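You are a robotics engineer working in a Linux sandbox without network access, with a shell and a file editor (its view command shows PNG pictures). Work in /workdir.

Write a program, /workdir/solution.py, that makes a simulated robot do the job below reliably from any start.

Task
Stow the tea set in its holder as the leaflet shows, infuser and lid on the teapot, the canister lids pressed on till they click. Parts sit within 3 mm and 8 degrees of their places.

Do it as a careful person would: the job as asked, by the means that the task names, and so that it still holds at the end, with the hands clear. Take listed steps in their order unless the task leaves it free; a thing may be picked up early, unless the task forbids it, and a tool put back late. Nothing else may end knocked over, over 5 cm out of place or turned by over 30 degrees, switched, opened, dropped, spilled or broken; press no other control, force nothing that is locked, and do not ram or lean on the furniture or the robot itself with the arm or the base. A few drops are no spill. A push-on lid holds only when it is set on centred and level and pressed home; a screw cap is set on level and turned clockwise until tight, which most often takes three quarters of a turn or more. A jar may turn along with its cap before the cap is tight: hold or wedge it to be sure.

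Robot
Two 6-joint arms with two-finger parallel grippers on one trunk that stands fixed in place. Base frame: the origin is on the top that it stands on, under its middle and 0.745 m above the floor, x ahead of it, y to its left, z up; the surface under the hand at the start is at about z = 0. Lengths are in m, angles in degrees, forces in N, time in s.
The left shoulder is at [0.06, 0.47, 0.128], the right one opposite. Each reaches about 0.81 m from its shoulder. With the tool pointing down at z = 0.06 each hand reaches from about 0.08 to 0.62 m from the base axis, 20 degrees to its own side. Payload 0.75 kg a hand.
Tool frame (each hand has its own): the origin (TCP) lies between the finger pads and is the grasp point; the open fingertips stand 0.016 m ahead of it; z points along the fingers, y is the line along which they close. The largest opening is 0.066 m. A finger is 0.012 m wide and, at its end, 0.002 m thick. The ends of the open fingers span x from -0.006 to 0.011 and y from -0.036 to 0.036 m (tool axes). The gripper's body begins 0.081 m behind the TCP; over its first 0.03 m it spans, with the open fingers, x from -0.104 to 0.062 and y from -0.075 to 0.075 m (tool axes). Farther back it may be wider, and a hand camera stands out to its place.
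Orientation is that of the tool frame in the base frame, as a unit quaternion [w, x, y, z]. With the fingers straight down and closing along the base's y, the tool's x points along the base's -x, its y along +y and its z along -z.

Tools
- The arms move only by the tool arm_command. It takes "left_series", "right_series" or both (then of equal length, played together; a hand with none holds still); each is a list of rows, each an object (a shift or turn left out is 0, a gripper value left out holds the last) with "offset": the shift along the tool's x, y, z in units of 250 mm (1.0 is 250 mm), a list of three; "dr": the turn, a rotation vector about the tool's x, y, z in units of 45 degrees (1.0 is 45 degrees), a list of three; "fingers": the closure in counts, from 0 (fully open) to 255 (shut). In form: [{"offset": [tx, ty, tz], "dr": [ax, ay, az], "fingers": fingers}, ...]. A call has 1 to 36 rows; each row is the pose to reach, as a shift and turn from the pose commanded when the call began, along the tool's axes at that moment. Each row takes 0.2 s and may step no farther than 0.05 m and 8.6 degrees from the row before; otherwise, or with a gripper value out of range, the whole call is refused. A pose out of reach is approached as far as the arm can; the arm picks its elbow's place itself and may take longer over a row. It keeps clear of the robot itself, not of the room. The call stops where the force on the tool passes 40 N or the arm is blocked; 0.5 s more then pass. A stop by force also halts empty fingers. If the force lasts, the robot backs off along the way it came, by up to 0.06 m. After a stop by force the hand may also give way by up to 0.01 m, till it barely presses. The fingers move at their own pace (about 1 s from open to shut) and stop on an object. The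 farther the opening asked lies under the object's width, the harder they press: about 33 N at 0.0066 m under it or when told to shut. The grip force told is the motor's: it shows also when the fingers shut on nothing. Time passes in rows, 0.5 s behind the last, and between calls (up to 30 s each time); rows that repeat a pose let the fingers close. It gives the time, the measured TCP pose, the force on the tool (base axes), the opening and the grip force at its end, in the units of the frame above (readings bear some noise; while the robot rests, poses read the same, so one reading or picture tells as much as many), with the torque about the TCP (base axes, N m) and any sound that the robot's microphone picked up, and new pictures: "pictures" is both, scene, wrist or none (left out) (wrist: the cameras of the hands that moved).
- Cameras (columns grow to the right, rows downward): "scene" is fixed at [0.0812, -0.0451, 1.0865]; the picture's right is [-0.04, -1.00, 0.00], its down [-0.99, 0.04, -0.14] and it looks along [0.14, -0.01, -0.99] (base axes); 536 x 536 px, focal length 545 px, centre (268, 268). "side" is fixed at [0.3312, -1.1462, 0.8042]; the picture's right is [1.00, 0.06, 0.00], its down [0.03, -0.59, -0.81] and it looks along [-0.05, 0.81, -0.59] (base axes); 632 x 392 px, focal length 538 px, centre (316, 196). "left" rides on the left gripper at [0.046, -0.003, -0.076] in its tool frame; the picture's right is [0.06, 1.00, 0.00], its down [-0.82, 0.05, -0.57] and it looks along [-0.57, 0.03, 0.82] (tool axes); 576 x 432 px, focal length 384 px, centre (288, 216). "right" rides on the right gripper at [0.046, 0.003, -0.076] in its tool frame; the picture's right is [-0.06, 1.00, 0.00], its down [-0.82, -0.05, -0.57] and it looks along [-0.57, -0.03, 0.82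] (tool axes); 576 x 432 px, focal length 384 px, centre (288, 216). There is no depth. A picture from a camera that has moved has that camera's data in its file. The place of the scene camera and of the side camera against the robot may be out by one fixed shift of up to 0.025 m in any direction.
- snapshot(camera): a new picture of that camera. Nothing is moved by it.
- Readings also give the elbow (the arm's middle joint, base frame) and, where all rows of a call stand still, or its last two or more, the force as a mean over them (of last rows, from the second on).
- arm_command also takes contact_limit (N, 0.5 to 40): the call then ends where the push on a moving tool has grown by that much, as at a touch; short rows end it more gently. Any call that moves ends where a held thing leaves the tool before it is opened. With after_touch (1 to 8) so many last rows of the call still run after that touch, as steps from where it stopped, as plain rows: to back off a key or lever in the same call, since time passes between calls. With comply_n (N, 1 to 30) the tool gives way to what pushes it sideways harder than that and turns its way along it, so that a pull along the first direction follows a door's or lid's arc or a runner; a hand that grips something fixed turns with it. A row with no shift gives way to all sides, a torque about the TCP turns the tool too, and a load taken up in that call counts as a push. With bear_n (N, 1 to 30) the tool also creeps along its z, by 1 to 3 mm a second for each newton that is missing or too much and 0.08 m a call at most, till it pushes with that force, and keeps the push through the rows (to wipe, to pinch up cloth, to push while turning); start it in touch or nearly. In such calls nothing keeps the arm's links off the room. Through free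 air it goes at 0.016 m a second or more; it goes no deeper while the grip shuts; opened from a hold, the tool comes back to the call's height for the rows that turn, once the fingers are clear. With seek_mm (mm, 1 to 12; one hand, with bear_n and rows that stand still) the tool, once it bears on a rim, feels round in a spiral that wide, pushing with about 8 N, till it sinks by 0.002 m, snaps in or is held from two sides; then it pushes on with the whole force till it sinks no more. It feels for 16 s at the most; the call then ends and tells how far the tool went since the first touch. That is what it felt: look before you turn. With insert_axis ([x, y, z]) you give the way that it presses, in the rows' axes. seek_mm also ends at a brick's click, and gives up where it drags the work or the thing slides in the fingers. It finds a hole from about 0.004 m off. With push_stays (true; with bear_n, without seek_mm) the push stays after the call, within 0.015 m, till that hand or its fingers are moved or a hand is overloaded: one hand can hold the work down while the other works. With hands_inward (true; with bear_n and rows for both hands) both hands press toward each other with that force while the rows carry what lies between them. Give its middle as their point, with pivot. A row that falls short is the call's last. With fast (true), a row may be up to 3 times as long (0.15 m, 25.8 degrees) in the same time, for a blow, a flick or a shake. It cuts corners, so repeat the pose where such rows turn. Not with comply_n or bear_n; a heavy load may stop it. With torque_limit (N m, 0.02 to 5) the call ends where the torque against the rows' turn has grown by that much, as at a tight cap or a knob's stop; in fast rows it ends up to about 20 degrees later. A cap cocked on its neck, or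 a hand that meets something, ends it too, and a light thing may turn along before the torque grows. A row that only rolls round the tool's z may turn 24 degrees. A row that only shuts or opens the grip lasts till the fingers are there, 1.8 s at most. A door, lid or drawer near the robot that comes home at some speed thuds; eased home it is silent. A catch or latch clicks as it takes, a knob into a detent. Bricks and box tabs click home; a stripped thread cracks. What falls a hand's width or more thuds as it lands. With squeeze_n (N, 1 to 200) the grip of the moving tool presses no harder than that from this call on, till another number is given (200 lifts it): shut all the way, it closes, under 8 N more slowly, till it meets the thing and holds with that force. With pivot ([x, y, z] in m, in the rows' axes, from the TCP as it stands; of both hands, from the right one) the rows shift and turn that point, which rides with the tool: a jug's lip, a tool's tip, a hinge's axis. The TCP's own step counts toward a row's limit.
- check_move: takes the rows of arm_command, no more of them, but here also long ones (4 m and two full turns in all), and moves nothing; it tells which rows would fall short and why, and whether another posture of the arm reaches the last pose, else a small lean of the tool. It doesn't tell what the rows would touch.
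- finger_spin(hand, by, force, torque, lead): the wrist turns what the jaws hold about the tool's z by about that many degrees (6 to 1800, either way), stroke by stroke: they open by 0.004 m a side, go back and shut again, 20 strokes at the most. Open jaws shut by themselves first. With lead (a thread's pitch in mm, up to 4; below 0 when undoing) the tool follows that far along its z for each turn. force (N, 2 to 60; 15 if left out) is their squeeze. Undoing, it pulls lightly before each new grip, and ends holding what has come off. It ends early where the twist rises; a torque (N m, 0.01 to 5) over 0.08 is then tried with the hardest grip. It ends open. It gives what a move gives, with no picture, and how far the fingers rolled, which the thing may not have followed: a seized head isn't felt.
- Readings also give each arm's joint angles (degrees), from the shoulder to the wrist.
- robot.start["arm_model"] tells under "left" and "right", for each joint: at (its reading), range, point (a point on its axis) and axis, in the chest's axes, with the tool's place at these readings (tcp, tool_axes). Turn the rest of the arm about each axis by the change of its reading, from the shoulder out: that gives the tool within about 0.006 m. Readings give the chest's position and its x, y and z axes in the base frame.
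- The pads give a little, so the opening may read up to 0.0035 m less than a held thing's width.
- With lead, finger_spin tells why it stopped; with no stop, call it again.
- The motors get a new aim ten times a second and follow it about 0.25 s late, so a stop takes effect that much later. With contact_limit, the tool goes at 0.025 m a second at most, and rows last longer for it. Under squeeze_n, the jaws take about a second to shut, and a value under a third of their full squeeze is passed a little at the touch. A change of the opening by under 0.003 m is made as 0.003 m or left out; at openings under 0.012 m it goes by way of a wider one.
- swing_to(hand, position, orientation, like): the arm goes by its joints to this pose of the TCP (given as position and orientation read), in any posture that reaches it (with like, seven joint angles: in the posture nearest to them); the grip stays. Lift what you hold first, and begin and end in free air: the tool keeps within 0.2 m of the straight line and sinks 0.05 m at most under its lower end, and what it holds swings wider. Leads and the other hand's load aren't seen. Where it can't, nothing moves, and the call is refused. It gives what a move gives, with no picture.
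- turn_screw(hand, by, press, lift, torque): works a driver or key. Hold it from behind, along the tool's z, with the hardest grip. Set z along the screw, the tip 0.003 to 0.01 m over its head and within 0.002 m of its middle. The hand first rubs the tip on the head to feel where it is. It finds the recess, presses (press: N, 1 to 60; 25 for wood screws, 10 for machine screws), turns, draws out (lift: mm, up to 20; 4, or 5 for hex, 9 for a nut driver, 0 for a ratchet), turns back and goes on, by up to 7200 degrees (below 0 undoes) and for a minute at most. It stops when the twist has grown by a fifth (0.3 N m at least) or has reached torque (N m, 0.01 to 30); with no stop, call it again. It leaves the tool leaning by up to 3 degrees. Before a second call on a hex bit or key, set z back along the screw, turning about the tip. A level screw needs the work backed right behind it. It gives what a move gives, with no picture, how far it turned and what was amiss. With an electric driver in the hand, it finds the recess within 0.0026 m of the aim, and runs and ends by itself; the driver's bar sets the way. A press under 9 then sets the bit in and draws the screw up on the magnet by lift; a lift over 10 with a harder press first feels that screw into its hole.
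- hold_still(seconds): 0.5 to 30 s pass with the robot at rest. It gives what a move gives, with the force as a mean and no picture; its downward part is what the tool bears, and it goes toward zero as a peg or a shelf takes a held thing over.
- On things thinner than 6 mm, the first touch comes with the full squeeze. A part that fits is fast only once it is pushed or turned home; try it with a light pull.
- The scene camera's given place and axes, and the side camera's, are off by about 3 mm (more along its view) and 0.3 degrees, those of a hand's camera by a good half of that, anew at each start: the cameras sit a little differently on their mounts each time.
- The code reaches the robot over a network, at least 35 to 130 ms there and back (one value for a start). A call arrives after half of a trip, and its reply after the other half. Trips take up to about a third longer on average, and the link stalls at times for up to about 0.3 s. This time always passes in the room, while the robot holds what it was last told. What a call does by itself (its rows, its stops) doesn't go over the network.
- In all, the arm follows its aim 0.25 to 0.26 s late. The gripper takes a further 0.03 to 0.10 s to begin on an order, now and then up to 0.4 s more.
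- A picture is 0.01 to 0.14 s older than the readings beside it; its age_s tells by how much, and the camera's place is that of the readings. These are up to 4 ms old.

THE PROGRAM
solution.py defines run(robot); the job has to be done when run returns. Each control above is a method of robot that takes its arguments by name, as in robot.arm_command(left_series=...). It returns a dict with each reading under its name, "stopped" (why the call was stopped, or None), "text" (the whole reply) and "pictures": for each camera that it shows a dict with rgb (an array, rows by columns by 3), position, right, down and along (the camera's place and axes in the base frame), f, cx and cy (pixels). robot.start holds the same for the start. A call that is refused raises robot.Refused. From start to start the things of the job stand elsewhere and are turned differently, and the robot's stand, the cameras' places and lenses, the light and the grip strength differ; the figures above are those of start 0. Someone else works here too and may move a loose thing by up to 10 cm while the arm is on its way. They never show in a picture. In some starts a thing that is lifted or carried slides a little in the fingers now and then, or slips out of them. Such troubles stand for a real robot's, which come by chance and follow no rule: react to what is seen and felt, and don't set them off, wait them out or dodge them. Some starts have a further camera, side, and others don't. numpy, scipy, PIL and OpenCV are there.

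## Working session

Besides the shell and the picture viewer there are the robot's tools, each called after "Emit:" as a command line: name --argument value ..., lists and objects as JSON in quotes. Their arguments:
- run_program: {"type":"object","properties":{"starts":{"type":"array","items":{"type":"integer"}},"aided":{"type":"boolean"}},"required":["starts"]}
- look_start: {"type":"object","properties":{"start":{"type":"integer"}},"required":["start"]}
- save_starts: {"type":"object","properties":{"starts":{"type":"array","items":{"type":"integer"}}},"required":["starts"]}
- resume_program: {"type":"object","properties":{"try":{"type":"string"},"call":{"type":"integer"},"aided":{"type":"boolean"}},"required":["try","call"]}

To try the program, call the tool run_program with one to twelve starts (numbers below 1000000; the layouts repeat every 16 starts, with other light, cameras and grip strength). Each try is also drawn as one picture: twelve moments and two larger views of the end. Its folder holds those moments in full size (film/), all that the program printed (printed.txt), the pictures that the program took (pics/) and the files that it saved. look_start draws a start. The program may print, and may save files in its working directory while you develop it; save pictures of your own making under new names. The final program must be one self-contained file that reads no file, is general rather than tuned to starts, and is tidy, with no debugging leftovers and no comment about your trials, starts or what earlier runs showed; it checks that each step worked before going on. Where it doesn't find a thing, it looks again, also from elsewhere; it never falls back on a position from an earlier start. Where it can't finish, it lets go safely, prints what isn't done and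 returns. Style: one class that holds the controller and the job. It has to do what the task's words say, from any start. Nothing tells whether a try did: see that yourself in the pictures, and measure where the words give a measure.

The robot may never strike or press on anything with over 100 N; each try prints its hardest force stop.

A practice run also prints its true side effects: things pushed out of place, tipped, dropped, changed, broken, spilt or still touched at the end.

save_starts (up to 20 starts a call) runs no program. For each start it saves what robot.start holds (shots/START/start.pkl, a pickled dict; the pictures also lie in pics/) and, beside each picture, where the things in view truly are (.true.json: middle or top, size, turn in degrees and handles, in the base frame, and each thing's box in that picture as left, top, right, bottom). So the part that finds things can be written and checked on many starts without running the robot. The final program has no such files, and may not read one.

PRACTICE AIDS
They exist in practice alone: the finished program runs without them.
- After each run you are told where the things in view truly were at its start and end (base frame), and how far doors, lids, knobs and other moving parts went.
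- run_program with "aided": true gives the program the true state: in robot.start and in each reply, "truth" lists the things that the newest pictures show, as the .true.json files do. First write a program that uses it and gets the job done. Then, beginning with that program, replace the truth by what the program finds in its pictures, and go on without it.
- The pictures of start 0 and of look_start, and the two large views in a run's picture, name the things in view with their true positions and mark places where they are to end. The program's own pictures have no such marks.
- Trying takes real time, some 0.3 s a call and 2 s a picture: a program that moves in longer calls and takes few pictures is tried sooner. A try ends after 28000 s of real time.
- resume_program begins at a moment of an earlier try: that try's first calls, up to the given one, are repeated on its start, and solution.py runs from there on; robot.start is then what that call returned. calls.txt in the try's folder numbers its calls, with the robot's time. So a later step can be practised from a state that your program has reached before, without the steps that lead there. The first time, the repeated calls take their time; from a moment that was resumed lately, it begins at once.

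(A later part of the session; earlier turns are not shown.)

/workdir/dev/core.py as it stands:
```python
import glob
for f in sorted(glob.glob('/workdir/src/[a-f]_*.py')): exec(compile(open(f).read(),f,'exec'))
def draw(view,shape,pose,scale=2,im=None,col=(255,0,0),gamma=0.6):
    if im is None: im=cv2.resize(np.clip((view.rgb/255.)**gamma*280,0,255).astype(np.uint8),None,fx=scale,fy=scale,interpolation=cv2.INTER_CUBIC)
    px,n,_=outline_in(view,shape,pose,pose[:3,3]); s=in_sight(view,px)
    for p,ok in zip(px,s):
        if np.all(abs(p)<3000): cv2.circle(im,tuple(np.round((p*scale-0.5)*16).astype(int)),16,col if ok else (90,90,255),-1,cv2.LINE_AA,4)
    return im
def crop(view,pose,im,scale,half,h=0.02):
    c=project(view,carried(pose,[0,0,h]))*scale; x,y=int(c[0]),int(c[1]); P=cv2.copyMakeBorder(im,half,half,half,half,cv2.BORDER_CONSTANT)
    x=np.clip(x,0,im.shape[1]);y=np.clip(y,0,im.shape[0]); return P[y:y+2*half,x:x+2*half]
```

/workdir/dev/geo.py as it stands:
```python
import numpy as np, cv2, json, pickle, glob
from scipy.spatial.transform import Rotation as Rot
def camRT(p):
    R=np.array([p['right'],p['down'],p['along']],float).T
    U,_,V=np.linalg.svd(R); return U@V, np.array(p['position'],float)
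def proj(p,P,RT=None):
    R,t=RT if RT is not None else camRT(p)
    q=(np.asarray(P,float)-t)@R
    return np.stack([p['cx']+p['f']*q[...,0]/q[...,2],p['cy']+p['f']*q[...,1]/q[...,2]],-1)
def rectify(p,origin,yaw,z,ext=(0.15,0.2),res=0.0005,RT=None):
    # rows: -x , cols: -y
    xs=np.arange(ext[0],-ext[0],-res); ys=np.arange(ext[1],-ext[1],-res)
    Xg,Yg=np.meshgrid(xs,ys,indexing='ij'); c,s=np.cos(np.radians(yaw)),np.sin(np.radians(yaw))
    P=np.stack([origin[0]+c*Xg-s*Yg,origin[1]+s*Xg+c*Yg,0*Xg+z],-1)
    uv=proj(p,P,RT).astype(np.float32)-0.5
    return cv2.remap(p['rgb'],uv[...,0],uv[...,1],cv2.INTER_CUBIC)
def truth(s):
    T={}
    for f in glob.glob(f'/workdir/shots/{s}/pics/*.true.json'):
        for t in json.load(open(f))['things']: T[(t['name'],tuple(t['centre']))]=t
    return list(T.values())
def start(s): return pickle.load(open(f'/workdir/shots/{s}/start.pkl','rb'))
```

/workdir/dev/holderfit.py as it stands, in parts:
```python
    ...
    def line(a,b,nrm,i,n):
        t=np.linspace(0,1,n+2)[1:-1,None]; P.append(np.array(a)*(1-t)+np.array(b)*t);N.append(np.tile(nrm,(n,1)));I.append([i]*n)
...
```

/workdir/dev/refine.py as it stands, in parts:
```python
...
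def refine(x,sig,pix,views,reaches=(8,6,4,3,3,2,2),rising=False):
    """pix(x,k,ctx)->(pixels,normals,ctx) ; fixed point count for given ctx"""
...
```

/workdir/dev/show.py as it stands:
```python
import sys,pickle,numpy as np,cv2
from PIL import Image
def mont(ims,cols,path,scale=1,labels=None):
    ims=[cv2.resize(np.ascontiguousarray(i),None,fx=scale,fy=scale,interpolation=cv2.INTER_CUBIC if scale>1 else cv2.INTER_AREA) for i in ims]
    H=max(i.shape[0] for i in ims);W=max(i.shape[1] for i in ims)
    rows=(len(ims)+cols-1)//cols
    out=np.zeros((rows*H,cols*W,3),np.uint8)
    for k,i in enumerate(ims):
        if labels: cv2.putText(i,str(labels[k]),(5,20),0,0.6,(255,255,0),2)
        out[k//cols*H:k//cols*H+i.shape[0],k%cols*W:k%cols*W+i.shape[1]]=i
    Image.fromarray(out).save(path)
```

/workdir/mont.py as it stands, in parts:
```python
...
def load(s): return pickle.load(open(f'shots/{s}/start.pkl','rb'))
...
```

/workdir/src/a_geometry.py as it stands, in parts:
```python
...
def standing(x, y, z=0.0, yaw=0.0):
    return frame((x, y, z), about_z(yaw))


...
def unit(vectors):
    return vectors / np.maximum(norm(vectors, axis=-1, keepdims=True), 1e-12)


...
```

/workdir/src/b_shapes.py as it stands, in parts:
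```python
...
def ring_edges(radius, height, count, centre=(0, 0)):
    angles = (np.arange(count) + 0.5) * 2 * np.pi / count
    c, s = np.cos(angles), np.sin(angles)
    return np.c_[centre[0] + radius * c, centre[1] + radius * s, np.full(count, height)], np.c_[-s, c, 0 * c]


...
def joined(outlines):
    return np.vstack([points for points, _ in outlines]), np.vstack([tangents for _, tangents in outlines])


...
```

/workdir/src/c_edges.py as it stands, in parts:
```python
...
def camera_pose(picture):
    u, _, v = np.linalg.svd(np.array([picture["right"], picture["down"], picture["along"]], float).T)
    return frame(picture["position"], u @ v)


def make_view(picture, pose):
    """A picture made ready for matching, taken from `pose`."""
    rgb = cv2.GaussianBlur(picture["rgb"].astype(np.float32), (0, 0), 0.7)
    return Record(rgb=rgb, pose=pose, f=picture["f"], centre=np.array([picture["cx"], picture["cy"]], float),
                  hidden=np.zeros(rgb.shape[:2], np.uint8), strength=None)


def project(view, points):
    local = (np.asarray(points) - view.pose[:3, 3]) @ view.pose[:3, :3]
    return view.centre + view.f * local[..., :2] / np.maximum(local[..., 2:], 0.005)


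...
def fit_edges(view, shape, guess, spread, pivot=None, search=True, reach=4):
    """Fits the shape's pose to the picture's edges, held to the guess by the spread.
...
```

View /workdir/v/a.png

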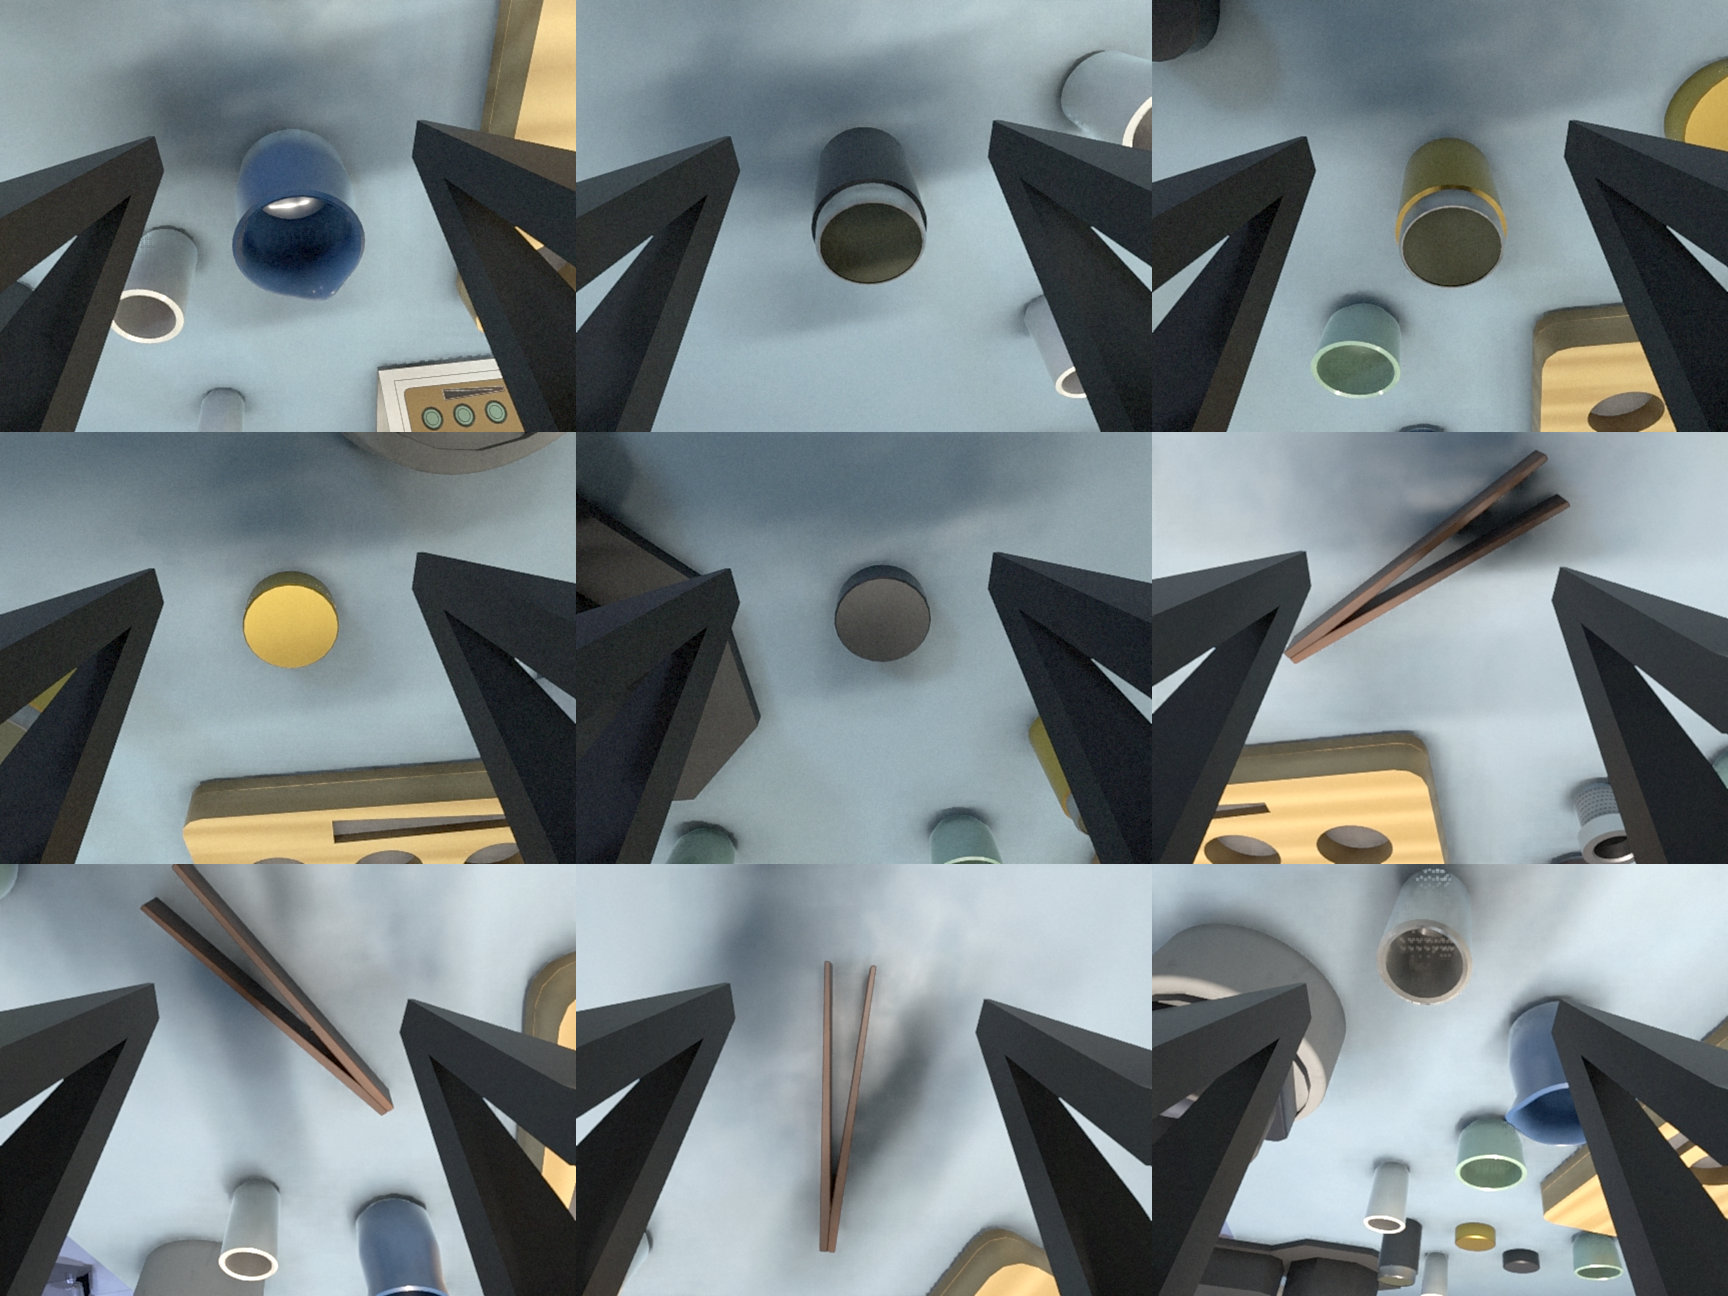

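```bash
cd /workdir/dev; cat > leaf.py <<'E'
from refine import *
from geo import start,truth
from show import mont
# leaflet and post from scene + side pictures with the arms parked
ims=[]
for run in ('002_start0','004_start13','005_start8'):
    L=pickle.load(open(f'/workdir/runs/{run}/log.pkl','rb'))
    for i,c in ((3,'scene'),(4,'side')):
        im=np.clip((L[i][2]['pictures'][c]['rgb']/255.)**0.6*280,0,255).astype(np.uint8).copy()
        for k in range(0,640,50):
            cv2.line(im,(k,0),(k,5),(255,255,0)); cv2.line(im,(0,k),(5,k),(255,255,0))
        ims.append(im)
mont(ims[0::2]+ims[1::2],3,'/workdir/v/a.png')
E
python leaf.py
```

```text
(no output)
```

View /workdir/v/a.png

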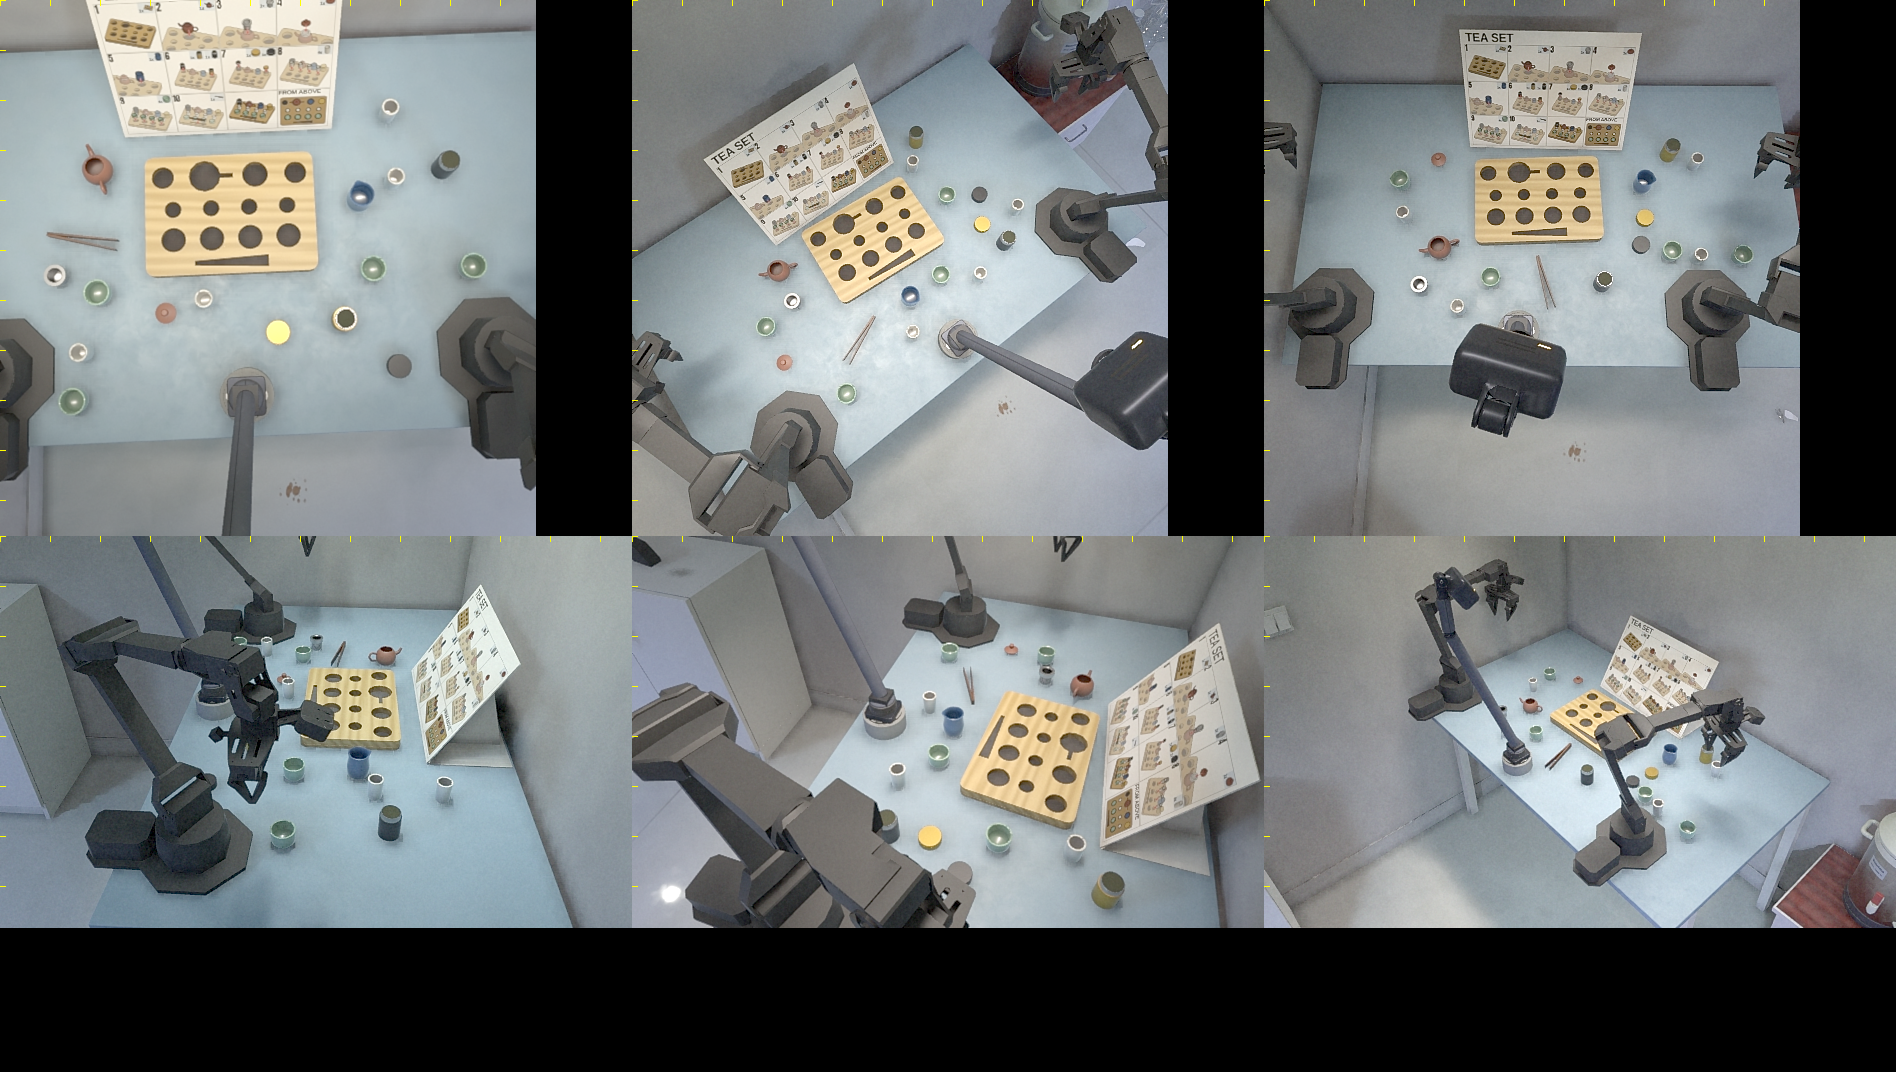

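```bash
cd /workdir/dev; cat > leaf.py <<'E'
from refine import *
np.set_printoptions(precision=3)
P={'004_start13':[((776-632,244),(1107-632,699-536)),((892-632,175),(1100-632,847-536)),((703-632,159),(1219-632,624-536)),((854-632,64),(1260-632,783-536))],
'005_start8':[((1468-1264,149),(1601-1264,686-536)),((1459-1264,29),(1633-1264,615-536)),((1642-1264,33),(1719-1264,660-536)),((1508-1264,355),(1455-1264,585-536)),((1495-1264,415),(1441-1264,578-536))],
'002_start0':[((124,137),(412,668-536)),((331,127),(426,764-536))]}
for run,pts in P.items():
    L=pickle.load(open(f'/workdir/runs/{run}/log.pkl','rb'))
    A=make_view(L[3][2]['pictures']['scene'],camera_pose(L[3][2]['pictures']['scene']));B=make_view(L[4][2]['pictures']['side'],camera_pose(L[4][2]['pictures']['side']))
    print(run,[ (t['centre'],t['yaw']) for t in L[0][2]['truth'] if 'holder' in t['name']])
    for a,b in pts:
        o=least_squares(lambda x:np.r_[project(A,x)-a,project(B,x)-b],[.4,0,.1]); print(o.x,np.abs(o.fun).max().round(1))
E
python leaf.py
```

```text
004_start13 [([0.357, 0.012, 0.015], -95.0)]
[0.501 0.236 0.038] 0.7
[ 0.519 -0.159 -0.017] 3.5
[0.661 0.245 0.277] 0.8
[ 0.671 -0.177  0.275] 0.1
005_start8 [([0.35, -0.047, 0.015], -88.0)]
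[0.534 0.155 0.   ] 0.5
[0.695 0.148 0.269] 0.5
[ 0.668 -0.281  0.287] 1.1
[-0.105 -0.009  0.71 ] 7.6
[-0.156 -0.002  0.738] 0.2
002_start0 [([0.347, 0.02, 0.015], -90.0)]
[0.519 0.229 0.033] 3.3
[ 0.522 -0.192  0.025] 1.1
```

```bash
cd /workdir/dev; cat > shp.py <<'E'
from refine import *
from show import mont
import sys
(A,TA),(B,TB)=pickle.load(open('/workdir/v/cal4.pkl','rb'))
def ringfit(name,rings,idx,V=A,T=TA):
    t=[min([t for t in T if t['name']==name],key=lambda t:norm(project(V[i],t['centre'])-V[i].centre)) for i in idx]
    views=[V[i] for i in idx]; n=len(rings)
    sh=Record(outline=lambda eye:joined([ring_edges(r*MM,h*MM,60) for r,h in rings]),rising=False)
    P=[fit_edges(v,sh,standing(*tt['centre'][:2]),[4*MM,4*MM,1*MM,0,0,0]).pose for v,tt in zip(views,t)]
    def pix(x,k,ctx):
        p,tg=joined([ring_edges(x[2*j]*MM,x[2*j+1]*MM,60) for j in range(n)]); p=p+P[k][:3,3]+x[2*n+3*k:2*n+3*k+3]*MM
        a=project(views[k],p); d=unit(project(views[k],p+1e-4*tg)-a); return a,np.c_[-d[:,1],d[:,0]],None
    x=refine(np.r_[np.ravel(rings),np.zeros(3*len(idx))],[1,.1]+[1,1]*(n-1)+[1,1,.7]*len(idx),pix,views,reaches=(4,3,3,2,2))
    print(name,x[:2*n].reshape(-1,2).tolist().__repr__()[:0],x[:2*n],[((P[k][:3,3]-np.r_[t[k]['centre'][:2],0])*1e3+x[2*n+3*k:2*n+3*k+3]).round(1).tolist() for k in range(len(idx))])
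ringfit('tasting cup',[(24.3,36),(21.5,36)],[69,72,75,78])
ringfit('tasting cup',[(24.3,36),(21.5,36)],[24,27,30,33],B,TB)
ringfit('aroma cup',[(16.3,50),(13.7,50)],[81,84,87,90])
ringfit('tea infuser',[(20.5,38),(14.3,38),(13,37)],[33,36,39,42])
ringfit('clay teapot',[(18.5,45),(17,45)],[21,24,27,30])
ringfit('teapot lid',[(20.5,7)],[45,48,51,54])
E
python shp.py
```

```text
support 0.77 rms 0.21
tasting cup  [24.34 36.   21.21 36.07] [[1.2, -2.9, -1.6], [1.7, -3.5, -1.7], [1.1, -2.7, -1.2], [1.5, -3.4, -0.9]]
support 0.79 rms 0.18
tasting cup  [24.42 36.   21.33 36.06] [[1.0, -1.6, -0.1], [0.9, -1.9, -0.6], [0.9, -1.4, -0.3], [0.7, -1.4, -0.3]]
support 0.87 rms 0.18
aroma cup  [16.36 50.   13.16 49.96] [[1.6, 5.2, -0.7], [1.9, 1.3, 0.5], [3.9, 2.3, -0.6], [2.7, 2.2, 0.6]]
support 0.82 rms 0.2
tea infuser  [20.24 38.   14.39 38.07 13.19 36.77] [[0.2, -1.9, -1.0], [0.8, -2.9, -0.1], [0.6, -0.9, -0.4], [0.2, -1.8, 0.1]]
support 0.6 rms 0.32
clay teapot  [18.71 45.02 17.42 43.71] [[1.2, -1.9, -0.1], [1.9, -2.2, -0.0], [0.9, 0.5, 2.1], [1.2, -2.0, 0.1]]
support 0.94 rms 0.18
teapot lid  [20.45  7.  ] [[1.4, -0.5, -0.6], [2.7, -1.4, -0.4], [2.1, -0.6, -0.4], [2.7, -1.4, -0.0]]
```

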